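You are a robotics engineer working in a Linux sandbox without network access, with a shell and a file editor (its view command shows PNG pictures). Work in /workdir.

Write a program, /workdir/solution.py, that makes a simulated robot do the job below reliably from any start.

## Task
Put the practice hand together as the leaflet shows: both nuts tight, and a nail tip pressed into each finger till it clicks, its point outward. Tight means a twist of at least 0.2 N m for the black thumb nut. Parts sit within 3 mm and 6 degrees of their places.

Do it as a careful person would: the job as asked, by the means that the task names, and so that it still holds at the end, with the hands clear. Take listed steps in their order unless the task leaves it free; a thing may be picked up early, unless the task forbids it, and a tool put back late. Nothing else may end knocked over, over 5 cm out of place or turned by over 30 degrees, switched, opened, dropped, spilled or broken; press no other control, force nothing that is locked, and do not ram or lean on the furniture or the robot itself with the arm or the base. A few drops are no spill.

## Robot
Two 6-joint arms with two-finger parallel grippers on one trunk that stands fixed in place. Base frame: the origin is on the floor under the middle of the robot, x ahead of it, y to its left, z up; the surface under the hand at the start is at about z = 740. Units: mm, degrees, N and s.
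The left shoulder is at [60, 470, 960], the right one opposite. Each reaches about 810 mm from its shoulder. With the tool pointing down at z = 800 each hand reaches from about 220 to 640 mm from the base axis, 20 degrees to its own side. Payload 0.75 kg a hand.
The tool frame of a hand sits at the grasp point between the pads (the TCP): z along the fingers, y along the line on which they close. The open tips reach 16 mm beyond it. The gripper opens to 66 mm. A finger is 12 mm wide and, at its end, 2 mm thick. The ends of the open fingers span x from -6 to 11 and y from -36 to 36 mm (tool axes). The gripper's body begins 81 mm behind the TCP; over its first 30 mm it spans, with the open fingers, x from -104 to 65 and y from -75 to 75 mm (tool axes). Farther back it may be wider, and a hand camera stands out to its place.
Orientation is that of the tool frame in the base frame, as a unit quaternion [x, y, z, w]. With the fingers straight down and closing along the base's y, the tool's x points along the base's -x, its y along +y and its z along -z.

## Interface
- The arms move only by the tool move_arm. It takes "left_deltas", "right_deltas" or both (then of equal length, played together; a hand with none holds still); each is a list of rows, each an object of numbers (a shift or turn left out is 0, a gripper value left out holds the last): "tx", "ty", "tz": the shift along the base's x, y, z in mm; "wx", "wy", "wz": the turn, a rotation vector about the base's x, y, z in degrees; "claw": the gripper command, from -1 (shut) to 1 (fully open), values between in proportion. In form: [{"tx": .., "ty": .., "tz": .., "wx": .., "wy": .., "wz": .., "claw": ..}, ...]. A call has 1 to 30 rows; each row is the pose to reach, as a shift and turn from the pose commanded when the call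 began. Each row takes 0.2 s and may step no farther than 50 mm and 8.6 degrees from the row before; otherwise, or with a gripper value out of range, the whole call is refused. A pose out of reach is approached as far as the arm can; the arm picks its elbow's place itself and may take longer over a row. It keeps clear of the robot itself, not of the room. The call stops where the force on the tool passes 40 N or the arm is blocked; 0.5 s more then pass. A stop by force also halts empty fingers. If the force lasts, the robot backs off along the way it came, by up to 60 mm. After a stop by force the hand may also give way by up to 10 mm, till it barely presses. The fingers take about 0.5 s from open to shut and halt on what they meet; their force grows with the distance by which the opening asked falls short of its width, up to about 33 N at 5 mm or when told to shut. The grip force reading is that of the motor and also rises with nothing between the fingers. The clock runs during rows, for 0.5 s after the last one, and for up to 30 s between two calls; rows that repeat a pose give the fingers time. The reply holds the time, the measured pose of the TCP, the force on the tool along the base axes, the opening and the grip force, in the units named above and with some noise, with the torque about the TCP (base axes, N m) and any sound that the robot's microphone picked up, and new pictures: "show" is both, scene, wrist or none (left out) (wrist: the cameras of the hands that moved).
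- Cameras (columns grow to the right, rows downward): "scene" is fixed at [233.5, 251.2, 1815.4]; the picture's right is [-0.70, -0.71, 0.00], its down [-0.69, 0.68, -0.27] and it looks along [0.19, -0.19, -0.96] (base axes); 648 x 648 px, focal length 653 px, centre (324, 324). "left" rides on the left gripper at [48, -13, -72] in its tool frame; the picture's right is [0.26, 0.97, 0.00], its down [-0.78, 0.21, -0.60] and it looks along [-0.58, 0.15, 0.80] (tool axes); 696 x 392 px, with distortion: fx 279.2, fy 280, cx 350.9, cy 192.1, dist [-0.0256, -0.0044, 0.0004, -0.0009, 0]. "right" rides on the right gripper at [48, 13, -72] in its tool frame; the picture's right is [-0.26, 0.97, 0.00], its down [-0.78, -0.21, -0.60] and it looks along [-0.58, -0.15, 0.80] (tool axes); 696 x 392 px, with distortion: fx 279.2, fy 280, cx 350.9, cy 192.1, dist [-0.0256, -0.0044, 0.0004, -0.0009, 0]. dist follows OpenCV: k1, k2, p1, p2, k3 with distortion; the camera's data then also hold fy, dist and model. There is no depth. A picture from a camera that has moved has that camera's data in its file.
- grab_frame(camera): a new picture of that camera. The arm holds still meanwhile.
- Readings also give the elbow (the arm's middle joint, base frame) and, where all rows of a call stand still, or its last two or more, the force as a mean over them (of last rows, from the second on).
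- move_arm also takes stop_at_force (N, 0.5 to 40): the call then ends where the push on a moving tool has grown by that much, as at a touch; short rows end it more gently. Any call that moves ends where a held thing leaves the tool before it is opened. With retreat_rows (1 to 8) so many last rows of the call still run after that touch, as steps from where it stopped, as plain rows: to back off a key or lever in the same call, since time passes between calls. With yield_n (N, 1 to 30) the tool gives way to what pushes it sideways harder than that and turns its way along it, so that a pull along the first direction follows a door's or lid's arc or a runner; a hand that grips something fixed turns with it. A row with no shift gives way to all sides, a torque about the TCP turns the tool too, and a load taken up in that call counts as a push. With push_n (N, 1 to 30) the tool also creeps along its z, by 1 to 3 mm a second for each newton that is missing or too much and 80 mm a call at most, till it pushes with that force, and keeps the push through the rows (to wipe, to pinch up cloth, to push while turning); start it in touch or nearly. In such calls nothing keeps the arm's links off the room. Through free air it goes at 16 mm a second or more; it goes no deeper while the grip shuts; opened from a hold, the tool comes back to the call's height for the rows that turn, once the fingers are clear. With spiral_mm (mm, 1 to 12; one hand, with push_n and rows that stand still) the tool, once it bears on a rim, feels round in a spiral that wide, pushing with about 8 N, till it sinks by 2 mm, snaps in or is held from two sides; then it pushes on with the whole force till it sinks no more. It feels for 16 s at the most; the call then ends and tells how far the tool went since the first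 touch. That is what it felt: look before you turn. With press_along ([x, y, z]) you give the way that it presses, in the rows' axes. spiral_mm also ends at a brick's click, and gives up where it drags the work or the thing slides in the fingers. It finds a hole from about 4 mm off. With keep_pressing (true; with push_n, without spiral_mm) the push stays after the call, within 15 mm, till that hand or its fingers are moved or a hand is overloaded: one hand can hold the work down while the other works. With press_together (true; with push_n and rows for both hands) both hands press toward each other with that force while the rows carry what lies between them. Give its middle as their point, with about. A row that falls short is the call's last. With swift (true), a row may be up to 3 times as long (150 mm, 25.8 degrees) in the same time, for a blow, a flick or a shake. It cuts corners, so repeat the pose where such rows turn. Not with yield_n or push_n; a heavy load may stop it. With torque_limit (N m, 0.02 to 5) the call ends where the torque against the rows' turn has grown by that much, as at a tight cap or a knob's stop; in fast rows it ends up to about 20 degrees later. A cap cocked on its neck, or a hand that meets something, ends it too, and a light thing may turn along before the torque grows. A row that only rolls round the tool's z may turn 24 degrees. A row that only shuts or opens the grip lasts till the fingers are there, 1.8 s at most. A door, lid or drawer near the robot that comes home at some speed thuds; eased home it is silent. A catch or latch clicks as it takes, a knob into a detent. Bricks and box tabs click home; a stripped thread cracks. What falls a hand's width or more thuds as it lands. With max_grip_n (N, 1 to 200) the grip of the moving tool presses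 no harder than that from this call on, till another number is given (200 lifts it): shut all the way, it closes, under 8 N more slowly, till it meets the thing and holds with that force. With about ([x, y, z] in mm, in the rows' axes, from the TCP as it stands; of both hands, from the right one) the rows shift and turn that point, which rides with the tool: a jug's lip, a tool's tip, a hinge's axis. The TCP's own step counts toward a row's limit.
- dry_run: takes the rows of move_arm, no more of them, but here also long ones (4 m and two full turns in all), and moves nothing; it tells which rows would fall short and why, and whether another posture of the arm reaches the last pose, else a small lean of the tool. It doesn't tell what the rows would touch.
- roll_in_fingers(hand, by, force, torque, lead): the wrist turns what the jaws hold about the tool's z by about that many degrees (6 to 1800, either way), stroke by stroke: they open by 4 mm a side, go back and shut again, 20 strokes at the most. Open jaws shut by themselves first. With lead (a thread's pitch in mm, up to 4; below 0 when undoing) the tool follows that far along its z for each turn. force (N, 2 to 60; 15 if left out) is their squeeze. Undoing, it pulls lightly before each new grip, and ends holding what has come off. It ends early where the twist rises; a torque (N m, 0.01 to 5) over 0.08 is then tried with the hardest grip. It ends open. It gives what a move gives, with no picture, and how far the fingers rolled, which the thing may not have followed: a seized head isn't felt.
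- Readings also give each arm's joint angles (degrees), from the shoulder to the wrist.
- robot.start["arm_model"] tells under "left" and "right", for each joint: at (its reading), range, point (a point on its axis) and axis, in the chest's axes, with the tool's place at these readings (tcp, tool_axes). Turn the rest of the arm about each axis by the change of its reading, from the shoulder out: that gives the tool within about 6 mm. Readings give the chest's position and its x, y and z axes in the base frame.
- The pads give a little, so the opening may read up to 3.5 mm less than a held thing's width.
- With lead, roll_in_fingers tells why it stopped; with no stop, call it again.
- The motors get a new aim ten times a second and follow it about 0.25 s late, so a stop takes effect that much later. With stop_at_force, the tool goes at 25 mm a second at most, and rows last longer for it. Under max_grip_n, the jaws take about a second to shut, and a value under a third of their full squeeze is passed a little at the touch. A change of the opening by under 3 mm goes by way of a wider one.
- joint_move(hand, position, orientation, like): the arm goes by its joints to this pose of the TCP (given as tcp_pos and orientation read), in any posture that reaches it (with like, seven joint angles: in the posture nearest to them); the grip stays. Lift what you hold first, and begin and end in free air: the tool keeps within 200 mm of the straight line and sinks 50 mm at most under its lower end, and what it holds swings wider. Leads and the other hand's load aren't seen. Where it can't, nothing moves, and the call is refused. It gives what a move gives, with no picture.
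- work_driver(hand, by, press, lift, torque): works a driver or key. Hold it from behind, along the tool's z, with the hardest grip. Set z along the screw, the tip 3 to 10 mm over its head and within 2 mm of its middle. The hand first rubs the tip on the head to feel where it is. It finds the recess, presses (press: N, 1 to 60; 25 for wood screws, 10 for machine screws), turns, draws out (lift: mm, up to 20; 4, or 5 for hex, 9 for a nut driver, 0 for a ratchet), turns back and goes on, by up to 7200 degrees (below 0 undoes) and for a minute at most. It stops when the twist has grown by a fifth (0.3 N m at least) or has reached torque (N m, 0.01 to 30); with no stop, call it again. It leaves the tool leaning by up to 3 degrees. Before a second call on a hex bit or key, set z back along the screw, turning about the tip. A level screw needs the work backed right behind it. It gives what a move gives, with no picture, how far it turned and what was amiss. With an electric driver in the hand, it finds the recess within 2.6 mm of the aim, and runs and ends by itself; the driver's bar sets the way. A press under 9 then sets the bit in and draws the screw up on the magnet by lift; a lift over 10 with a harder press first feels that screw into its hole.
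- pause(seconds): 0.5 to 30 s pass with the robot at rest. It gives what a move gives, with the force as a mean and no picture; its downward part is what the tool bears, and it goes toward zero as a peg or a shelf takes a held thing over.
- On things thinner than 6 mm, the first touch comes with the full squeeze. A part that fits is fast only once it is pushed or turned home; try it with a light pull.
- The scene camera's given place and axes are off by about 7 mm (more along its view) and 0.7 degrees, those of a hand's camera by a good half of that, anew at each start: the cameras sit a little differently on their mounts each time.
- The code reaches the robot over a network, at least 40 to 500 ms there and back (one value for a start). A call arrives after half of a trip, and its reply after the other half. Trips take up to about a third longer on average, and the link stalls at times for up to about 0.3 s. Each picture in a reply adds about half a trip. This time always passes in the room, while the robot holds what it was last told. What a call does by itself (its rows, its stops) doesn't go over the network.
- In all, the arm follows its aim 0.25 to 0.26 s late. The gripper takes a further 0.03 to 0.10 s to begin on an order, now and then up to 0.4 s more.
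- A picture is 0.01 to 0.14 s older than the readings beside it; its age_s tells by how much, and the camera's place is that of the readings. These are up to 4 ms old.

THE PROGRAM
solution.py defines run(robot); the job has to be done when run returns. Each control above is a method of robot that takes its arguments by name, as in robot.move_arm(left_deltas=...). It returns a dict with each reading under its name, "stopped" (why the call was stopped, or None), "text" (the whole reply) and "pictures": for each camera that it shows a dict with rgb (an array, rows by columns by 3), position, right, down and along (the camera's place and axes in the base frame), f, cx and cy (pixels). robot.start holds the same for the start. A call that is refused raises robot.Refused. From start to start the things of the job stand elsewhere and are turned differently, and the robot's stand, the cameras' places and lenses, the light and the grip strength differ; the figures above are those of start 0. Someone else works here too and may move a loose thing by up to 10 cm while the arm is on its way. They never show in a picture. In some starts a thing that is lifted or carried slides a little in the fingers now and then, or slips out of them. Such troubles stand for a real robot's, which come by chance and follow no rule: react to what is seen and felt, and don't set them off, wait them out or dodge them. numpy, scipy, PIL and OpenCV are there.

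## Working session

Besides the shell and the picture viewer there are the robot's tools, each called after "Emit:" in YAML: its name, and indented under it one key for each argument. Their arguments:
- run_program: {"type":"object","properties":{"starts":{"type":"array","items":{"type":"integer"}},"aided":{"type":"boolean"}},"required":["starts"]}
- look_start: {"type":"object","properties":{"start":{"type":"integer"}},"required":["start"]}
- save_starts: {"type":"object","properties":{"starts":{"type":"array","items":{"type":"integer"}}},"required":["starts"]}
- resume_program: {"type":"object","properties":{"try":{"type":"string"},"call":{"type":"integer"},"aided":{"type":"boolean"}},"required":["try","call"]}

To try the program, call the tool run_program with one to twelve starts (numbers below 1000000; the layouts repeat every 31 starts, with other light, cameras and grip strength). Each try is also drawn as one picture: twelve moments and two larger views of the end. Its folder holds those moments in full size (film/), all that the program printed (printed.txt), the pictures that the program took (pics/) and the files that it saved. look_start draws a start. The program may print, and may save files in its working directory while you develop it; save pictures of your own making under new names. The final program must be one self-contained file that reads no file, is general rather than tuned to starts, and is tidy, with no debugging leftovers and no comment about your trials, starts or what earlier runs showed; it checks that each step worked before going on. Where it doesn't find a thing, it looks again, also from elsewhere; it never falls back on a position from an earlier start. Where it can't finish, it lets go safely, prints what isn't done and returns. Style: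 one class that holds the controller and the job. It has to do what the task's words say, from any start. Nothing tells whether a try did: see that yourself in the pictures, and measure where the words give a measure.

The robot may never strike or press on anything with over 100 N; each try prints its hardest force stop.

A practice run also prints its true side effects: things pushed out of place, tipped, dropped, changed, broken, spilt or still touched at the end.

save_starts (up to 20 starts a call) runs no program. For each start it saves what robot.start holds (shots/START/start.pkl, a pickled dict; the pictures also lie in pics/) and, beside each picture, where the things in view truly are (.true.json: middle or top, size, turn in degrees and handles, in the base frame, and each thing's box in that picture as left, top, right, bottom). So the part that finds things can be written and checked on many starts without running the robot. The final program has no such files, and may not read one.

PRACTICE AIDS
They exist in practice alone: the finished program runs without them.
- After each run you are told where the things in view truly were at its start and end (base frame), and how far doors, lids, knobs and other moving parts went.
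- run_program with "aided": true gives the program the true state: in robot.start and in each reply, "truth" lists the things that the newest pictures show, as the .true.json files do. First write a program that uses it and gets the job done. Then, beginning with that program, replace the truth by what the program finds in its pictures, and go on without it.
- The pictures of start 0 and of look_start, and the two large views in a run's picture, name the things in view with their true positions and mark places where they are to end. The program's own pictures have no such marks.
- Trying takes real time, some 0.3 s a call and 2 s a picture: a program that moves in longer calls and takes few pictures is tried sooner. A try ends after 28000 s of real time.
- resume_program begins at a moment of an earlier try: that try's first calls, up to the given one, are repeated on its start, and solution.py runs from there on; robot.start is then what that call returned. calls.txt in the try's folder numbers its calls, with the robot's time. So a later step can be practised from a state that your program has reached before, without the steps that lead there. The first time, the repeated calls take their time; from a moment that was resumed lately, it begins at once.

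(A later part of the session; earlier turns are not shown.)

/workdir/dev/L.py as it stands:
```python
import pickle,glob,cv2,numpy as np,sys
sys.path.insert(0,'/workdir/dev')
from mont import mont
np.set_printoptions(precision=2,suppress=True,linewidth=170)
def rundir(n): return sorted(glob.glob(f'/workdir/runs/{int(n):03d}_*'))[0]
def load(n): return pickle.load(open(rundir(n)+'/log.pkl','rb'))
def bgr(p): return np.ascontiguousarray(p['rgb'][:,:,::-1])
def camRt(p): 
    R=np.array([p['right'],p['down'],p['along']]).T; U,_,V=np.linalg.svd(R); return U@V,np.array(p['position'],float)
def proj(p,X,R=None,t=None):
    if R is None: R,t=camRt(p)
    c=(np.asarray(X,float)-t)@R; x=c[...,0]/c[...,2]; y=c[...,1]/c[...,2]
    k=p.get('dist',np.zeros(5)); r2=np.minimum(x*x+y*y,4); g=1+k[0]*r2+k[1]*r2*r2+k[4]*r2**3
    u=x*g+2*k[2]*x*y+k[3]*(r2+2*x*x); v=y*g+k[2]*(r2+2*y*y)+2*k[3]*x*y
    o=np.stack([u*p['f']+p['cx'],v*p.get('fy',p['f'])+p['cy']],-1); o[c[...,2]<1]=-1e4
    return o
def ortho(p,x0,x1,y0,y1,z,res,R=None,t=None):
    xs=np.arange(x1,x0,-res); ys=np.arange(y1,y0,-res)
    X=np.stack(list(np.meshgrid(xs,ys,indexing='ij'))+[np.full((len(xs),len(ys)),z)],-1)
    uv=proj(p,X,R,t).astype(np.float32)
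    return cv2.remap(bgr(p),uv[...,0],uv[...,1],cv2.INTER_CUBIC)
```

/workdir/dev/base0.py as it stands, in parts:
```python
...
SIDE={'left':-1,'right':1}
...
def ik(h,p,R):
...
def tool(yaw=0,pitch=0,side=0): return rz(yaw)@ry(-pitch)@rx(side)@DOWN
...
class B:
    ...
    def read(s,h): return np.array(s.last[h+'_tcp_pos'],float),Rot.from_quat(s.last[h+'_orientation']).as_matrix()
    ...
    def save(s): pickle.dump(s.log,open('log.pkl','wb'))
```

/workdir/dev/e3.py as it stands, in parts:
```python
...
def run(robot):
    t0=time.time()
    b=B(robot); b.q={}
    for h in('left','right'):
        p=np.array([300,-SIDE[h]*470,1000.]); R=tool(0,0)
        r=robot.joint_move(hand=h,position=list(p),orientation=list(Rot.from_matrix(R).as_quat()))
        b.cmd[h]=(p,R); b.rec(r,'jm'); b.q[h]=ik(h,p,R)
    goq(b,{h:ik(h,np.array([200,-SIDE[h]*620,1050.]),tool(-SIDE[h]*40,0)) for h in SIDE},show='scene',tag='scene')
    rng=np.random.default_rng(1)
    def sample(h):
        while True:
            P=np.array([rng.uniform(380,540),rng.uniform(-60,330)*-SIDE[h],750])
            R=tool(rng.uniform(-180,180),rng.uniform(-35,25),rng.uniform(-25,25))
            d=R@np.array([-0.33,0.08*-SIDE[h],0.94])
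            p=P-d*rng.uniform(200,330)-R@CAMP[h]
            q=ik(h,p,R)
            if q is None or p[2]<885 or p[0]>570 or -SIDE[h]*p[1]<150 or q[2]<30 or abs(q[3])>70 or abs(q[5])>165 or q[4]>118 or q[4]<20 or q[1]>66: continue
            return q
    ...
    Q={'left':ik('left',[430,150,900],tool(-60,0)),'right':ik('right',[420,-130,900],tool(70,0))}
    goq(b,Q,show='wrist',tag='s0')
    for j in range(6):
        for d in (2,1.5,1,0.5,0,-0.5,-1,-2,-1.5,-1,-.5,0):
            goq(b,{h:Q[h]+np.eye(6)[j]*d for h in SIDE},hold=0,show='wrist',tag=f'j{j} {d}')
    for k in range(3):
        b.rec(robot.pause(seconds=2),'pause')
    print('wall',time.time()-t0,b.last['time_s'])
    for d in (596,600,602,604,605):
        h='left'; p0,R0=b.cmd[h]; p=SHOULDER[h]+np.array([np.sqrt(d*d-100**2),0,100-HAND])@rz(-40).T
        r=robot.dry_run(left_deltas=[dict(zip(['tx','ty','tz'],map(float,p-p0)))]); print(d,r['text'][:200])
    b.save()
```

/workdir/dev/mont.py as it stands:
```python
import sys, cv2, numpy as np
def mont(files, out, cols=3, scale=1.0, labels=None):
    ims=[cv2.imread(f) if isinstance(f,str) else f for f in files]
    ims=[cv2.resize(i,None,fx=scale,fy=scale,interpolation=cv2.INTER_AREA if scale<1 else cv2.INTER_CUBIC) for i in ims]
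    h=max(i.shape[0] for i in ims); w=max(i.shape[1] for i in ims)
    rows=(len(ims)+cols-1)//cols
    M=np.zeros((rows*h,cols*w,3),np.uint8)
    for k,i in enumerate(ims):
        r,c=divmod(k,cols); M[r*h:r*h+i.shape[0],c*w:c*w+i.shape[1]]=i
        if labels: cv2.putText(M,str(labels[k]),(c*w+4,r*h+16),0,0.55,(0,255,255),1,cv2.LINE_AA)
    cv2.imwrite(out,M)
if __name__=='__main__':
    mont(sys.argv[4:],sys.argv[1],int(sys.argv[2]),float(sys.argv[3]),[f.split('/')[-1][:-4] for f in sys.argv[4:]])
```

Emit:
run_program:
  starts: [0,31,62,93]
  aided: true

```text
start 0: the program ran to its end; ended at 234 s after 125 calls; force stops 1, the hardest at 40 N; side effects: none; picture: runs/006_start0/film.png
truly, at the start (base frame, mm): hand rest middle [461.0, 25.0, 784.0], turned -90.0 degrees; round riser middle [294.0, 133.0, 749.0], turned -126.0 degrees; round riser middle [286.0, -86.0, 749.0], turned 83.0 degrees; finger bolster middle [320.0, 371.0, 760.0], turned 64.0 degrees; palm shell middle [517.0, 205.0, 755.0], turned -90.0 degrees; practice thumb middle [553.0, -327.0, 755.0], turned -65.0 degrees; medium practice finger middle [578.0, -139.0, 755.0], turned 74.0 degrees; long practice finger middle [333.0, -429.0, 749.0], turned 116.0 degrees; medium practice finger middle [498.0, -90.0, 755.0], turned 93.0 degrees; short practice finger middle [583.0, -422.0, 749.0], turned -153.0 degrees; domed hand shell middle [547.0, 370.0, 753.0], turned -133.0 degrees; black thumb nut middle [616.0, -236.0, 747.0], turned 127.0 degrees; black thumb nut middle [561.0, -264.0, 752.0], turned 22.0 degrees; red nail tip middle [408.0, -130.0, 757.0], turned -90.0 degrees; red nail tip middle [408.0, -180.0, 757.0], turned -90.0 degrees; red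 nail tip middle [408.0, -230.0, 757.0], turned -90.0 degrees
truly, at the end (base frame, mm): hand rest middle [461.0, 25.0, 784.0], turned -90.0 degrees; round riser middle [294.0, 133.0, 749.0], turned -126.0 degrees; round riser middle [286.0, -86.0, 749.0], turned 83.0 degrees; finger bolster middle [320.0, 371.0, 760.0], turned 64.0 degrees; palm shell middle [517.0, 205.0, 755.0], turned -90.0 degrees; practice thumb middle [553.0, -327.0, 755.0], turned -65.0 degrees; medium practice finger middle [578.0, -139.0, 755.0], turned 74.0 degrees; long practice finger middle [333.0, -429.0, 749.0], turned 116.0 degrees; medium practice finger middle [498.0, -90.0, 755.0], turned 93.0 degrees; short practice finger middle [583.0, -422.0, 749.0], turned -153.0 degrees; domed hand shell middle [547.0, 370.0, 753.0], turned -133.0 degrees; black thumb nut middle [616.0, -236.0, 747.0], turned 127.0 degrees; black thumb nut middle [561.0, -264.0, 752.0], turned 22.0 degrees; red nail tip middle [408.0, -130.0, 757.0], turned -90.0 degrees; red nail tip middle [408.0, -180.0, 757.0], turned -90.0 degrees; red nail tip middle [408.0, -230.0, 757.0], turned -90.0 degrees
stopped in row 6 (right hand): the force on the tool passed its limit at 40 N (the readings are from after the stop); the commanded pose is now the measured one
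wall 141.07612204551697 135.2
wall 287.4950032234192 232.7
596 left hand would fall short: row 1 (row 1: joint 2 at its end (1 is at the shoulder); short by 96.0 mm and 0.0 degrees; no clear posture reaches the last pose from here)
600 left hand would fall short: row 1 (row 1: joint 2 at its end (1 is at the shoulder); short by 101.0 mm and 0.0 degrees; no clear posture reaches the last pose from here)
602 left hand would fall short: row 1 (row 1: joint 2 at its end (1 is at the shoulder); short by 103.0 mm and 0.0 degrees; no clear posture reaches the last pose from here)
604 left hand would fall short: row 1 (row 1: joint 2 at its end (1 is at the shoulder); short by 105.0 mm and 0.0 degrees; no clear posture reaches the last pose from here)
605 left hand would fall short: row 1 (row 1: joint 2 at its end (1 is at the shoulder); short by 106.0 mm and 0.0 degrees; no clear posture reaches the last pose from here)

start 31: the program ran to its end; ended at 257 s after 125 calls; force stops 1, the hardest at 40 N; side effects: none; picture: runs/006_start31/film.png
truly, at the start (base frame, mm): hand rest middle [461.0, 25.0, 784.0], turned -90.0 degrees; round riser middle [294.0, 133.0, 749.0], turned -126.0 degrees; round riser middle [286.0, -86.0, 749.0], turned 83.0 degrees; finger bolster middle [320.0, 371.0, 760.0], turned 64.0 degrees; palm shell middle [517.0, 205.0, 755.0], turned -90.0 degrees; practice thumb middle [553.0, -327.0, 755.0], turned -65.0 degrees; medium practice finger middle [578.0, -139.0, 755.0], turned 74.0 degrees; long practice finger middle [333.0, -429.0, 749.0], turned 116.0 degrees; medium practice finger middle [498.0, -90.0, 755.0], turned 93.0 degrees; short practice finger middle [583.0, -422.0, 749.0], turned -153.0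 degrees; domed hand shell middle [547.0, 370.0, 753.0], turned -133.0 degrees; black thumb nut middle [616.0, -236.0, 747.0], turned 127.0 degrees; black thumb nut middle [561.0, -264.0, 752.0], turned 22.0 degrees; red nail tip middle [408.0, -130.0, 757.0], turned -90.0 degrees; red nail tip middle [408.0, -180.0, 757.0], turned -90.0 degrees; red nail tip middle [408.0, -230.0, 757.0], turned -90.0 degrees
truly, at the end (base frame, mm): hand rest middle [461.0, 25.0, 784.0], turned -90.0 degrees; round riser middle [294.0, 133.0, 749.0], turned -126.0 degrees; round riser middle [286.0, -86.0, 749.0], turned 83.0 degrees; finger bolster middle [320.0, 371.0, 760.0], turned 64.0 degrees; palm shell middle [517.0, 205.0, 755.0], turned -90.0 degrees; practice thumb middle [553.0, -327.0, 755.0], turned -65.0 degrees; medium practice finger middle [578.0, -139.0, 755.0], turned 74.0 degrees; medium practice finger middle [498.0, -90.0, 755.0], turned 93.0 degrees; short practice finger middle [583.0, -422.0, 749.0], turned -153.0 degrees; domed hand shell middle [547.0, 370.0, 753.0], turned -133.0 degrees; black thumb nut middle [616.0, -236.0, 747.0], turned 127.0 degrees; black thumb nut middle [561.0, -264.0, 752.0], turned 22.0 degrees; red nail tip middle [408.0, -130.0, 757.0], turned -90.0 degrees; red nail tip middle [408.0, -180.0, 757.0], turned -90.0 degrees; red nail tip middle [408.0, -230.0, 757.0], turned -90.0 degrees; red nail tip middle [408.0, -280.0, 757.0], turned -90.0 degrees
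stopped in row 6 (right hand): the force on the tool passed its limit at 40 N (the readings are from after the stop); the commanded pose is now the measured one
wall 144.7877700328827 142.3
wall 295.1218419075012 255.4
596 left hand would fall short: row 1 (row 1: joint 2 at its end (1 is at the shoulder); short by 82.0 mm and 0.0 degrees; no clear posture reaches the last pose from here)
600 left hand would fall short: row 1 (row 1: joint 2 at its end (1 is at the shoulder); short by 87.0 mm and 0.0 degrees; no clear posture reaches the last pose from here)
602 left hand would fall short: row 1 (row 1: joint 2 at its end (1 is at the shoulder); short by 88.0 mm and 0.0 degrees; no clear posture reaches the last pose from here)
604 left hand would fall short: row 1 (row 1: joint 2 at its end (1 is at the shoulder); short by 90.0 mm and 0.0 degrees; no clear posture reaches the last pose from here)
605 left hand would fall short: row 1 (row 1: joint 2 at its end (1 is at the shoulder); short by 92.0 mm and 0.0 degrees; no clear posture reaches the last pose from here)

start 62: the program ran to its end; ended at 204 s after 125 calls; force stops 1, the hardest at 40 N; side effects: hand rest is still touched; picture: runs/006_start62/film.png
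truly, at the start (base frame, mm): hand rest middle [461.0, 25.0, 784.0], turned -90.0 degrees; round riser middle [294.0, 133.0, 749.0], turned -126.0 degrees; round riser middle [286.0, -86.0, 749.0], turned 83.0 degrees; finger bolster middle [320.0, 371.0, 760.0], turned 64.0 degrees; palm shell middle [517.0, 205.0, 755.0], turned -90.0 degrees; practice thumb middle [553.0, -327.0, 755.0], turned -65.0 degrees; medium practice finger middle [578.0, -139.0, 755.0], turned 74.0 degrees; long practice finger middle [333.0, -429.0, 749.0], turned 116.0 degrees; medium practice finger middle [498.0, -90.0, 755.0], turned 93.0 degrees; short practice finger middle [583.0, -422.0, 749.0], turned -153.0 degrees; domed hand shell middle [547.0, 370.0, 753.0], turned -133.0 degrees; black thumb nut middle [616.0, -236.0, 747.0], turned 127.0 degrees; black thumb nut middle [561.0, -264.0, 752.0], turned 22.0 degrees; red nail tip middle [408.0, -130.0, 757.0], turned -90.0 degrees; red nail tip middle [408.0, -180.0, 757.0], turned -90.0 degrees; red nail tip middle [408.0, -230.0, 757.0], turned -90.0 degrees
truly, at the end (base frame, mm): hand rest middle [459.0, 6.0, 784.0], turned -90.0 degrees; round riser middle [294.0, 133.0, 749.0], turned -126.0 degrees; round riser middle [286.0, -86.0, 749.0], turned 83.0 degrees; finger bolster middle [320.0, 371.0, 760.0], turned 64.0 degrees; palm shell middle [563.0, 217.0, 755.0], turned -96.0 degrees; practice thumb middle [553.0, -327.0, 755.0], turned -65.0 degrees; medium practice finger middle [578.0, -140.0, 755.0], turned 74.0 degrees; long practice finger middle [333.0, -429.0, 749.0], turned 116.0 degrees; medium practice finger middle [497.0, -94.0, 755.0], turned 92.0 degrees; short practice finger middle [583.0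, -422.0, 749.0], turned -153.0 degrees; domed hand shell middle [547.0, 370.0, 753.0], turned -133.0 degrees; black thumb nut middle [616.0, -236.0, 747.0], turned 127.0 degrees; black thumb nut middle [561.0, -264.0, 752.0], turned 22.0 degrees; red nail tip middle [408.0, -130.0, 757.0], turned -90.0 degrees; red nail tip middle [408.0, -180.0, 757.0], turned -90.0 degrees; red nail tip middle [408.0, -230.0, 757.0], turned -90.0 degrees
stopped in row 6 (right hand): the force on the tool passed its limit at 40 N (the readings are from after the stop); the commanded pose is now the measured one
stopped in row 7 (left hand): the arm was blocked; the commanded pose is now the measured one
wall 135.93075466156006 118.2
wall 343.5770854949951 203.2
596 every row is in reach
600 every row is in reach
602 every row is in reach
604 every row is in reach
605 every row is in reach

start 93: the program ran to its end; ended at 232 s after 125 calls; force stops 1, the hardest at 40 N; side effects: none; picture: runs/006_start93/film.png
truly, at the start (base frame, mm): hand rest middle [461.0, 25.0, 784.0], turned -90.0 degrees; round riser middle [294.0, 133.0, 749.0], turned -126.0 degrees; round riser middle [286.0, -86.0, 749.0], turned 83.0 degrees; finger bolster middle [320.0, 371.0, 760.0], turned 64.0 degrees; palm shell middle [517.0, 205.0, 755.0], turned -90.0 degrees; practice thumb middle [553.0, -327.0, 755.0], turned -65.0 degrees; medium practice finger middle [578.0, -139.0, 755.0], turned 74.0 degrees; long practice finger middle [334.0, -429.0, 749.0], turned 116.0 degrees; medium practice finger middle [498.0, -90.0, 755.0], turned 93.0 degrees; short practice finger middle [583.0, -422.0, 749.0], turned -153.0 degrees; domed hand shell middle [547.0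, 370.0, 753.0], turned -133.0 degrees; black thumb nut middle [616.0, -235.0, 747.0], turned 127.0 degrees; black thumb nut middle [561.0, -264.0, 752.0], turned 22.0 degrees; red nail tip middle [408.0, -130.0, 757.0], turned -90.0 degrees; red nail tip middle [408.0, -180.0, 757.0], turned -90.0 degrees; red nail tip middle [408.0, -230.0, 757.0], turned -90.0 degrees
truly, at the end (base frame, mm): hand rest middle [461.0, 25.0, 784.0], turned -90.0 degrees; round riser middle [294.0, 133.0, 749.0], turned -126.0 degrees; round riser middle [286.0, -86.0, 749.0], turned 83.0 degrees; finger bolster middle [320.0, 371.0, 760.0], turned 64.0 degrees; palm shell middle [517.0, 205.0, 755.0], turned -90.0 degrees; practice thumb middle [553.0, -327.0, 755.0], turned -65.0 degrees; medium practice finger middle [578.0, -139.0, 755.0], turned 74.0 degrees; long practice finger middle [334.0, -429.0, 749.0], turned 116.0 degrees; medium practice finger middle [498.0, -90.0, 755.0], turned 93.0 degrees; short practice finger middle [583.0, -422.0, 749.0], turned -153.0 degrees; domed hand shell middle [547.0, 370.0, 753.0], turned -133.0 degrees; black thumb nut middle [616.0, -235.0, 747.0], turned 127.0 degrees; black thumb nut middle [561.0, -264.0, 752.0], turned 22.0 degrees; red nail tip middle [408.0, -130.0, 757.0], turned -90.0 degrees; red nail tip middle [408.0, -180.0, 757.0], turned -90.0 degrees; red nail tip middle [408.0, -230.0, 757.0], turned -90.0 degrees
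stopped in row 5 (right hand): the force on the tool passed its limit at 40 N (the readings are from after the stop); the commanded pose is now the measured one
wall 131.1503415107727 120.3
wall 281.52737832069397 229.8
596 left hand would fall short: row 1 (row 1: the arm can't take that pose from this posture; short by 32.0 mm and 0.0 degrees; another posture of the arm reaches the last pose)
600 left hand would fall short: row 1 (row 1: the arm can't take that pose from this posture; short by 46.0 mm and 0.0 degrees; another posture of the arm reaches the last pose)
602 left hand would fall short: row 1 (row 1: the arm can't take that pose from this posture; short by 47.0 mm and 0.0 degrees; another posture of the arm reaches the last pose)
604 left hand would fall short: row 1 (row 1: the arm can't take that pose from this posture; short by 47.0 mm and 0.0 degrees; another posture of the arm reaches the last pose)
605 left hand would fall short: row 1 (row 1: the arm can't take that pose from this posture; short by 53.0 mm and 0.0 degrees; another posture of the arm reaches the last pose)
```

```bash
cd /workdir; ls runs; du -sh runs/*; df -h . | tail -1
```

```text
003_start0
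004_start0
005_start0
006_start0
006_start31
006_start62
006_start93
20M	runs/003_start0
35M	runs/004_start0
35M	runs/005_start0
260M	runs/006_start0
263M	runs/006_start31
258M	runs/006_start62
256M	runs/006_start93
/dev/vda        252G  2.6G   79G   4% /
```

```bash
cd /workdir && cat >> dev/L.py <<'E'
def rundir(n,s=None): return sorted(glob.glob(f'/workdir/runs/{int(n):03d}_*'+('' if s is None else f'start{s}')))[0]
def load(n,s=None): return pickle.load(open(rundir(n,s)+'/log.pkl','rb'))
def qr(l,h): return np.array(l[h+'_joint angles'])[[0,1,3,4,5,6]]
E
python3 - <<'E'
import sys; sys.path.insert(0,'dev')
from L import *
from base0 import *
log=load(6,0)
for i,l in enumerate(log[:44]):
    if l['stopped']: print(i,l['stopped'][:60],l['right_tcp_pos'],l['right_force'],qr(l,'right'),qr(log[i-1],'right'))
    if 'qcmd' in l and i<14: print(i,l['qcmd']['left'].round(0),(l['qcmd']['left']-qr(l,'left')).round(1),(l['qcmd']['right']-qr(l,'right')).round(1))
for i in (1,2): print(log[i]['text'][:330])
print(log[2]['right_tcp_pos'])
ims=[bgr(log[i]['pictures'][h]) for i,h in [(3,'scene')]]
cv2.imwrite('v/a.png',ims[0])
E
```

```text
3 stopped in row 6 (right hand): the force on the tool passed  [252.0, -555.9, 1029.5] [-0.6, 0.2, 3.1] [-27.  -26.7 121.7   3.1  87.1  -6.8] [  0.7 -20.6 123.2  -0.4  78.3   0.6]
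3 [-47. -29. 120.  -0.  90.  -7.] [-14.2  -2.7  -1.8   0.2   3.4  -2.4] [-20.   -2.7  -2.1  -3.1   2.7  -0.2]
4 [   6.   45.   55.   13.   99. -124.] [ 1.5 -5.3 11.3  0.8 -4.1 -4.8] [  5.6 -17.5  34.4  -3.2 -13.4  25.1]
5 [13. 38. 51. 24. 99. 32.] [  4.7 -14.1  17.4   9.  -10.8  81.6] [  5.8 -22.   36.1   4.5 -11.3  -9.7]
6 [ 56.   4. 110. -21.  60. 130.] [13.6 -5.  -2.4 -5.8  1.7 90.9] [ 11.9 -18.6  18.5  -5.2 -12.5   3.7]
7 [ 49.   6. 114. -11.  53.  12.] [ 5.9 -3.9 -6.8 13.6  6.6 62.9] [ 13.5 -20.8  32.2 -13.1 -11.8   7.6]
8 [20. 20. 91. 14. 64. 97.] [-18.7   8.5 -24.1  33.1  12.7 140.1] [-12.  -26.4  30.9   9.   -4.7 -12.8]
9 [ 28.  20.  84.  17.  77. -74.] [ -3.7  19.4 -48.1 -12.8  54.7 101.5] [ -3.9 -34.8  43.4  -2.  -11.9   1.4]
10 [  27.   19.  102.   24.   44. -163.] [ -4.   18.8 -30.   -5.3  22.1  12. ] [ -1.2 -64.2  76.2   5.  -36.3  72.9]
11 [ 32.  19.  96.  15.  35. 145.] [ -2.5  12.1 -18.1   7.4 -11.3 175.7] [ 14.7 -53.7  75.5   2.1 -29.4  38.9]
12 [ 32. -16. 136. -14.  35.  -7.] [ -3.4 -22.5  21.7 -17.1 -11.   25.9] [-23.2 -39.8  68.1  39.1 -27.2  52.6]
13 [  15.   25.   87.    7.   80. -111.] [-12.5 -25.5  36.8   7.  -23.6   3.8] [  2.8 -13.4   2.1  52.2  49.2  12. ]
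time_s: 2.2
left_tcp_pos: [299.6, 469.0, 996.4]
left_orientation: [0.0, 1.0, 0.0, -0.007]
left_force: [3.6, -0.1, 1.2]
left_moment: [-0.05, 0.07, 0.1]
left_gripper_width: 65.9
left_grip_force: 0.1
left_joint angles: [0.3, -20.7, 0.0, 123.3, 0.0, 78.2, 0.2]
left_elbow: [10.1, 469.9, 1261.9]
right_tcp_pos: [378.5, -261.5, 994.3]
r
time_s: 3.8
left_tcp_pos: [299.2, 469.4, 996.4]
left_orientation: [0.0, 1.0, 0.0, -0.008]
left_force: [0.4, -0.9, -0.7]
left_moment: [-0.05, -0.08, 0.05]
left_gripper_width: 65.9
left_grip_force: 0.0
left_joint angles: [0.2, -20.7, 0.0, 123.3, 0.0, 78.3, 0.2]
left_elbow: [10.1, 469.9, 1261.9]
right_tcp_pos: [300.0, -468.2, 996.5
[300.0, -468.2, 996.5]
```

View /workdir/v/a.png

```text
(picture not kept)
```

```bash
cd /workdir && rm -rf runs/006_*/log.pkl runs/006_*/pics
python3 - <<'E'
s=open('dev/e3.py').read()
s=s.replace("np.array([200,-SIDE[h]*620,1050.]),tool(-SIDE[h]*40,0)","np.array([260,-SIDE[h]*460,1020.]),tool(0,0)")
s=s.replace("or -SIDE[h]*p[1]<150 or","or -SIDE[h]*p[1]<150 or abs(p[1])>400 or")
a=s.index("    for d in (596"); b=s.index("    b.save()")
s=s[:a]+s[b:]
open('dev/e3.py','w').write(s)
E
cat dev/base0.py dev/e3.py > solution.py
```

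```text
(no output)
```

Emit:
run_program:
  starts: [0,31,62]
  aided: true

```text
start 0: the program ran to its end; ended at 285 s after 120 calls; force stops 0; side effects: none; picture: runs/007_start0/film.png
truly, at the start (base frame, mm): hand rest middle [461.0, 25.0, 784.0], turned -90.0 degrees; round riser middle [294.0, 133.0, 749.0], turned -126.0 degrees; round riser middle [286.0, -86.0, 749.0], turned 83.0 degrees; finger bolster middle [320.0, 371.0, 760.0], turned 64.0 degrees; palm shell middle [517.0, 205.0, 755.0], turned -90.0 degrees; practice thumb middle [553.0, -327.0, 755.0], turned -65.0 degrees; medium practice finger middle [578.0, -139.0, 755.0], turned 74.0 degrees; long practice finger middle [333.0, -429.0, 749.0], turned 116.0 degrees; medium practice finger middle [498.0, -90.0, 755.0], turned 93.0 degrees; short practice finger middle [583.0, -422.0, 749.0], turned -153.0 degrees; domed hand shell middle [547.0, 370.0, 753.0], turned -133.0 degrees; black thumb nut middle [616.0, -236.0, 747.0], turned 127.0 degrees; black thumb nut middle [561.0, -264.0, 752.0], turned 22.0 degrees; red nail tip middle [408.0, -130.0, 757.0], turned -90.0 degrees; red nail tip middle [408.0, -180.0, 757.0], turned -90.0 degrees; red nail tip middle [408.0, -230.0, 757.0], turned -90.0 degrees
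truly, at the end (base frame, mm): hand rest middle [461.0, 25.0, 784.0], turned -90.0 degrees; round riser middle [294.0, 133.0, 749.0], turned -126.0 degrees; round riser middle [286.0, -86.0, 749.0], turned 83.0 degrees; finger bolster middle [320.0, 371.0, 760.0], turned 64.0 degrees; palm shell middle [517.0, 205.0, 755.0], turned -90.0 degrees; practice thumb middle [553.0, -327.0, 755.0], turned -65.0 degrees; medium practice finger middle [578.0, -139.0, 755.0], turned 74.0 degrees; long practice finger middle [333.0, -429.0, 749.0], turned 116.0 degrees; medium practice finger middle [498.0, -90.0, 755.0], turned 93.0 degrees; short practice finger middle [583.0, -422.0, 749.0], turned -153.0 degrees; domed hand shell middle [547.0, 370.0, 753.0], turned -133.0 degrees; black thumb nut middle [616.0, -236.0, 747.0], turned 127.0 degrees; black thumb nut middle [561.0, -264.0, 752.0], turned 22.0 degrees; red nail tip middle [408.0, -130.0, 757.0], turned -90.0 degrees; red nail tip middle [408.0, -180.0, 757.0], turned -90.0 degrees; red nail tip middle [408.0, -230.0, 757.0], turned -90.0 degrees
wall 153.06076407432556 189.2
wall 301.83646512031555 285.4

start 31: the program ran to its end; ended at 309 s after 120 calls; force stops 0; side effects: none; picture: runs/007_start31/film.png
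truly, at the start (base frame, mm): hand rest middle [461.0, 25.0, 784.0], turned -90.0 degrees; round riser middle [294.0, 133.0, 749.0], turned -126.0 degrees; round riser middle [286.0, -86.0, 749.0], turned 83.0 degrees; finger bolster middle [320.0, 371.0, 760.0], turned 64.0 degrees; palm shell middle [517.0, 205.0, 755.0], turned -90.0 degrees; practice thumb middle [553.0, -327.0, 755.0], turned -65.0 degrees; medium practice finger middle [578.0, -139.0, 755.0], turned 74.0 degrees; long practice finger middle [333.0, -429.0, 749.0], turned 116.0 degrees; medium practice finger middle [498.0, -90.0, 755.0], turned 93.0 degrees; short practice finger middle [583.0, -422.0, 749.0], turned -153.0 degrees; domed hand shell middle [547.0, 370.0, 753.0], turned -133.0 degrees; black thumb nut middle [616.0, -236.0, 747.0], turned 127.0 degrees; black thumb nut middle [561.0, -264.0, 752.0], turned 22.0 degrees; red nail tip middle [408.0, -130.0, 757.0], turned -90.0 degrees; red nail tip middle [408.0, -180.0, 757.0], turned -90.0 degrees; red nail tip middle [408.0, -230.0, 757.0], turned -90.0 degrees
truly, at the end (base frame, mm): hand rest middle [461.0, 25.0, 784.0], turned -90.0 degrees; round riser middle [294.0, 133.0, 749.0], turned -126.0 degrees; round riser middle [286.0, -86.0, 749.0], turned 83.0 degrees; finger bolster middle [320.0, 371.0, 760.0], turned 64.0 degrees; palm shell middle [517.0, 205.0, 755.0], turned -90.0 degrees; practice thumb middle [553.0, -327.0, 755.0], turned -65.0 degrees; medium practice finger middle [578.0, -139.0, 755.0], turned 74.0 degrees; long practice finger middle [333.0, -429.0, 749.0], turned 116.0 degrees; medium practice finger middle [498.0, -90.0, 755.0], turned 93.0 degrees; short practice finger middle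 [583.0, -422.0, 749.0], turned -153.0 degrees; domed hand shell middle [547.0, 370.0, 753.0], turned -133.0 degrees; black thumb nut middle [616.0, -236.0, 747.0], turned 127.0 degrees; black thumb nut middle [561.0, -264.0, 752.0], turned 22.0 degrees; red nail tip middle [408.0, -130.0, 757.0], turned -90.0 degrees; red nail tip middle [408.0, -180.0, 757.0], turned -90.0 degrees; red nail tip middle [408.0, -330.0, 757.0], turned -90.0 degrees
wall 153.61289620399475 197.2
wall 312.7796173095703 309.1

start 62: the program ran to its end; ended at 268 s after 120 calls; force stops 0; side effects: none; picture: runs/007_start62/film.png
truly, at the start (base frame, mm): hand rest middle [461.0, 25.0, 784.0], turned -90.0 degrees; round riser middle [294.0, 133.0, 749.0], turned -126.0 degrees; round riser middle [286.0, -86.0, 749.0], turned 83.0 degrees; finger bolster middle [320.0, 371.0, 760.0], turned 64.0 degrees; palm shell middle [517.0, 205.0, 755.0], turned -90.0 degrees; practice thumb middle [553.0, -327.0, 755.0], turned -65.0 degrees; medium practice finger middle [578.0, -139.0, 755.0], turned 74.0 degrees; long practice finger middle [333.0, -429.0, 749.0], turned 116.0 degrees; medium practice finger middle [498.0, -90.0, 755.0], turned 93.0 degrees; short practice finger middle [583.0, -422.0, 749.0], turned -153.0 degrees; domed hand shell middle [547.0, 370.0, 753.0], turned -133.0 degrees; black thumb nut middle [616.0, -236.0, 747.0], turned 127.0 degrees; black thumb nut middle [561.0, -264.0, 752.0], turned 22.0 degrees; red nail tip middle [408.0, -130.0, 757.0], turned -90.0 degrees; red nail tip middle [408.0, -180.0, 757.0], turned -90.0 degrees; red nail tip middle [408.0, -230.0, 757.0], turned -90.0 degrees
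truly, at the end (base frame, mm): hand rest middle [461.0, 25.0, 784.0], turned -90.0 degrees; round riser middle [294.0, 133.0, 749.0], turned -126.0 degrees; round riser middle [286.0, -86.0, 749.0], turned 83.0 degrees; finger bolster middle [320.0, 371.0, 760.0], turned 64.0 degrees; palm shell middle [517.0, 205.0, 755.0], turned -90.0 degrees; practice thumb middle [553.0, -327.0, 755.0], turned -65.0 degrees; medium practice finger middle [578.0, -139.0, 755.0], turned 74.0 degrees; long practice finger middle [333.0, -429.0, 749.0], turned 116.0 degrees; medium practice finger middle [498.0, -90.0, 755.0], turned 93.0 degrees; short practice finger middle [583.0, -422.0, 749.0], turned -153.0 degrees; domed hand shell middle [547.0, 370.0, 753.0], turned -133.0 degrees; black thumb nut middle [616.0, -236.0, 747.0], turned 127.0 degrees; black thumb nut middle [561.0, -264.0, 752.0], turned 22.0 degrees; red nail tip middle [408.0, -130.0, 757.0], turned -90.0 degrees; red nail tip middle [408.0, -180.0, 757.0], turned -90.0 degrees; red nail tip middle [408.0, -230.0, 757.0], turned -90.0 degrees
wall 151.48053169250488 183.4
wall 296.47009015083313 267.4
```

```bash
cd /workdir; python3 - <<'E'
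import sys; sys.path.insert(0,'dev')
from L import *
from base0 import *
log=load(7,0)
for i,l in enumerate(log):
    if 'qcmd' in l and 3<i<16: print(i,l['qcmd']['left'].round(0),np.sign(l['qcmd']['left']-log[i-1]['qcmd']['left']).astype(int),(l['qcmd']['left']-qr(l,'left')).round(1))
for s in (0,31,62):
  log=load(7,s)
  for h in SIDE:
    print(s,h,'end err',(log[-4]['qcmd'][h]-qr(log[-4],h)).round(1), 'after pause',(log[-4]['qcmd'][h]-qr(log[-1],h)).round(1))
    if s==62: continue
    for j in range(6):
        print('  ',j,np.array([(l['qcmd'][h]-qr(l,h))[j] for l in log if l['tag'].startswith(f'j{j}')]).round(1))
E
```

```text
4 [   6.   45.   55.   13.   99. -124.] [ 1  1 -1  1  1 -1] [ 0.3 -0.4 -1.3  0.1  0.5 -0. ]
5 [13. 38. 51. 24. 99. 32.] [ 1 -1 -1  1 -1  1] [ 0.1 -1.9 -1.1  0.3  0.2  0.6]
6 [ 56.   4. 110. -21.  60. 130.] [ 1 -1  1 -1 -1  1] [ 0.4 -1.3 -0.  -0.7  0.2  0.7]
7 [ 49.   6. 114. -11.  53.  12.] [-1  1  1  1 -1 -1] [-0.1 -0.3 -0.1  0.  -0.2 -0. ]
8 [20. 20. 91. 14. 64. 97.] [-1  1 -1  1  1  1] [-0.2 -0.3 -0.8  0.1 -0.1  0.4]
9 [ 28.  20.  84.  17.  77. -74.] [ 1 -1 -1  1  1 -1] [ 0.2 -1.2 -1.   0.2  0.  -0. ]
10 [  27.   19.  102.   24.   44. -163.] [-1 -1  1  1 -1 -1] [-0.1 -1.7 -0.3  0.3  0.3 -0.3]
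11 [ 32.  19.  96.  15.  35. 145.] [ 1  1 -1 -1 -1  1] [ 0.2 -1.2 -0.6  0.3 -0.3  0.2]
12 [ 32. -16. 136. -14.  35.  -7.] [-1 -1  1 -1  1 -1] [ 0.3 -0.8 -0.  -0.2 -0.1 -0.3]
13 [  15.   25.   87.    7.   80. -111.] [-1  1 -1  1  1 -1] [-0.3 -0.5 -0.7  0.2  0.2 -0.3]
14 [ 20. -23. 143.  -5.  36. -59.] [ 1 -1  1 -1 -1  1] [ 0.2 -0.7  0.1 -0.4 -0.6  0.5]
15 [28. 32. 59.  1. 95. -5.] [ 1  1 -1  1  1  1] [ 0.2 -0.9 -0.4  0.1 -0.2  0.3]
0 left end err [ 0.1 -1.  -0.4  0.1 -0.3  0.6] after pause [ 0.1 -1.  -0.3  0.  -0.3  0.4]
   0 [ 0.3 -0.2 -0.1 -0.1 -0.1 -0.1 -0.  -0.2  0.3  0.3  0.3  0.3]
   1 [-0.5 -1.1 -1.6 -1.8 -2.  -1.9 -2.  -2.1 -1.5 -1.  -0.5 -0.3]
   2 [ 0.  -0.6 -0.7 -0.9 -0.7 -0.8 -0.9 -0.8 -0.4 -0.4 -0.7 -0.5]
   3 [ 0.1 -0.1 -0.2 -0.2 -0.3 -0.2 -0.2 -0.2 -0.1 -0.1  0.   0.4]
   4 [ 0.4  0.1  0.3 -0.3 -0.3 -0.4 -0.2 -0.   0.3  0.4 -0.   0.2]
   5 [ 0.5 -0.  -0.3 -0.  -0.2 -0.4 -0.1 -0.3  0.2  0.6  0.3  0.6]
0 right end err [-0.  -1.  -0.4  0.  -0.4  0.4] after pause [-0.  -1.  -0.3  0.  -0.5  0.4]
   0 [ 0.3 -0.2 -0.2 -0.3 -0.3 -0.2 -0.3 -0.2  0.3  0.5  0.4  0.4]
   1 [-0.5 -1.  -1.5 -2.  -2.1 -2.2 -2.2 -2.4 -1.7 -1.2 -0.7 -0.6]
   2 [ 0.3 -0.3 -0.5 -0.4 -0.4 -0.7 -0.5 -0.7 -0.2 -0.   0.3  0.1]
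   3 [ 0.1 -0.1 -0.2 -0.3 -0.3 -0.3 -0.4 -0.3  0.2  0.3  0.4  0.1]
   4 [-0.1 -0.6 -0.6 -0.5 -0.6 -0.5 -0.5 -0.3 -0.1  0.3  0.   0. ]
   5 [ 0.4 -0.2 -0.6 -0.5 -0.5 -0.4 -0.3 -0.3  0.3  0.5  0.2  0.4]
31 left end err [-0.  -0.9 -0.5  0.2 -0.2  0.4] after pause [-0.  -1.  -0.4  0.2 -0.2  0.4]
   0 [ 0.3 -0.2 -0.2 -0.1 -0.  -0.3 -0.1 -0.3  0.2  0.1  0.2  0.1]
   1 [-0.7 -1.4 -1.9 -2.2 -2.1 -2.  -2.2 -1.9 -1.3 -0.8 -0.6 -0.4]
   2 [-0.1 -0.6 -0.7 -0.7 -0.6 -0.7 -0.8 -1.2 -0.7 -0.4 -0.3 -0.2]
   3 [ 0.3 -0.1 -0.1 -0.1  0.  -0.1 -0.4 -0.4  0.3  0.3  0.2  0.1]
   4 [-0.2 -0.5 -0.6 -0.5 -0.7 -0.5 -0.2  0.1  0.4 -0.  -0.   0.4]
   5 [ 0.2 -0.  -0.5  0.1 -0.1 -0.3 -0.5 -0.5 -0.   0.3  0.8  0.4]
31 right end err [-0.  -1.  -0.2  0.  -0.6  0.4] after pause [-0.  -1.  -0.3  0.  -0.1  0.2]
   0 [ 0.3 -0.2 -0.5 -0.2 -0.4 -0.2 -0.4 -0.5  0.3  0.4  0.4  0.3]
   1 [-0.5 -1.2 -1.8 -2.2 -2.4 -2.  -2.1 -2.1 -1.5 -1.  -0.5 -0.5]
   2 [ 0.4 -0.3 -0.7 -0.6 -0.9 -0.9 -0.4 -0.6 -0.   0.1  0.2 -0. ]
   3 [ 0.4  0.1 -0.4 -0.1 -0.2  0.  -0.2  0.   0.3  0.3  0.5  0.3]
   4 [ 0.  -0.3 -0.5 -0.6 -0.4 -0.4 -0.4 -0.5 -0.2  0.3 -0.2  0. ]
   5 [ 0.6  0.1 -0.4 -0.1 -0.6 -0.4 -0.4 -0.3  0.3  0.4  0.4  0.4]
62 left end err [-0.  -0.9 -0.7  0.1  0.2  0.3] after pause [-0.  -0.9 -0.7  0.1  0.2  0.2]
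62 right end err [ 0.1 -1.  -0.3 -0.1 -0.2  0.5] after pause [ 0.1 -1.  -0.3 -0.1 -0.2  0.5]
```

```bash
cd /workdir
python3 - <<'E'
import sys; sys.path.insert(0,'dev')
from L import *
# colour statistics: mat and neutral chroma per camera/picture
def st(rgb):
    f=cv2.GaussianBlur(rgb.astype(np.float32),(0,0),1.5)[::3,::3].reshape(-1,3)+1
    a=np.log(f[:,0]/f[:,1]); b=np.log(f[:,2]/f[:,1]); 
    m=(b-a>0.3)&(a<-0.1)&(f[:,1]>40); n=(abs(a)<0.22)&(abs(b)<0.3)&(f[:,1]>100)&~m
    return np.r_[np.median(a[m]),np.median(b[m]),np.median(f[m,1]),np.median(a[n]),np.median(b[n]),np.median(f[n,1])]
log=load(7,31)
for l in log[4:12]: print(st(l['pictures']['left']['rgb']),st(l['pictures']['right']['rgb']))
print()
for s in range(0,12):
    d=pickle.load(open(f'shots/{s}/start.pkl','rb'))['pictures']
    print(s,st(d['left']['rgb']),st(d['right']['rgb']),d['left']['f'],d['left']['cx'],d['right']['f'],d['left']['rgb'].shape,d['scene']['f'])
# gripper: median over random views
ims=[]
for s in (0,31):
    log=load(7,s)
    for h in('left','right'):
        m=np.percentile(np.array([bgr(l['pictures'][h]) for l in log[4:40]]),75,axis=0)
        ims.append((255*(m/255)**0.5).astype(np.uint8))
mont(ims,'v/a.png',2)
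E
```

```text
[ -0.22   0.15  89.63   0.08  -0.14 162.1 ] [ -0.27   0.19 125.77   0.    -0.09 159.38]
[ -0.18   0.14 135.78   0.07  -0.12 213.96] [ -0.26   0.19 115.01  -0.    -0.08 167.85]
[ -0.18   0.13 141.89   0.07  -0.12 201.11] [ -0.25   0.18 126.85   0.01  -0.09 173.24]
[ -0.18   0.14 143.5    0.07  -0.13 197.89] [ -0.26   0.19 113.4   -0.    -0.08 182.77]
[ -0.18   0.14 147.06   0.03  -0.11 220.19] [ -0.25   0.18 126.59  -0.    -0.09 189.44]
[ -0.19   0.14 127.99   0.08  -0.14 177.81] [ -0.25   0.18 131.11  -0.    -0.09 193.8 ]
[ -0.19   0.14 132.21   0.07  -0.12 172.3 ] [ -0.26   0.18 121.31   0.    -0.09 165.31]
[ -0.18   0.14 139.43   0.07  -0.12 198.53] [ -0.26   0.19 124.44  -0.    -0.08 180.27]

0 [ -0.25   0.16  97.46   0.04  -0.11 175.77] [ -0.2    0.17 100.67   0.09  -0.13 144.21] 279.2 350.9 279.2 (392, 696, 3) 652.6
1 [ -0.19   0.21 107.92   0.07  -0.05 193.84] [ -0.24   0.22 113.48   0.03  -0.07 167.33] 279.2 350.9 279.2 (392, 696, 3) 645.0
2 [ -0.21   0.17  73.14   0.09  -0.12 185.94] [ -0.24   0.14  84.92   0.09  -0.17 172.15] 279.2 350.9 279.2 (392, 696, 3) 633.1
3 [ -0.23   0.19 108.19   0.04  -0.08 196.71] [ -0.3    0.22 102.26  -0.01  -0.08 144.6 ] 279.2 350.9 279.2 (392, 696, 3) 812.5
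4 [ -0.28   0.21  85.73   0.03  -0.07 189.48] [ -0.3    0.2  119.1    0.01  -0.1  183.51] 279.2 350.9 279.2 (392, 696, 3) 890.2
5 [ -0.26   0.21 112.15   0.02  -0.06 188.63] [ -0.19   0.17  83.08   0.12  -0.14 157.16] 279.2 350.9 279.2 (392, 696, 3) 827.9
6 [ -0.25   0.23  98.53   0.04  -0.05 187.32] [ -0.25   0.22  85.26   0.06  -0.09 146.86] 279.2 350.9 279.2 (392, 696, 3) 881.8
7 [ -0.2    0.2   93.81   0.08  -0.08 187.59] [ -0.22   0.21  98.87   0.08  -0.11 145.91] 279.2 350.9 279.2 (392, 696, 3) 594.5
8 [ -0.29   0.24 103.84   0.01  -0.04 187.03] [ -0.28   0.24  98.8    0.03  -0.07 171.4 ] 279.2 350.9 279.2 (392, 696, 3) 656.9
9 [ -0.22   0.19 106.21   0.06  -0.08 190.84] [ -0.23   0.18  86.38   0.07  -0.12 151.9 ] 279.2 350.9 279.2 (392, 696, 3) 625.7
10 [ -0.25   0.19 135.77   0.01  -0.07 216.86] [ -0.28   0.21 111.19   0.01  -0.08 154.41] 279.2 350.9 279.2 (392, 696, 3) 649.7
11 [ -0.21   0.18 102.65   0.04  -0.09 182.8 ] [ -0.19   0.2  124.79   0.07  -0.09 169.31] 279.2 350.9 279.2 (392, 696, 3) 867.9
```

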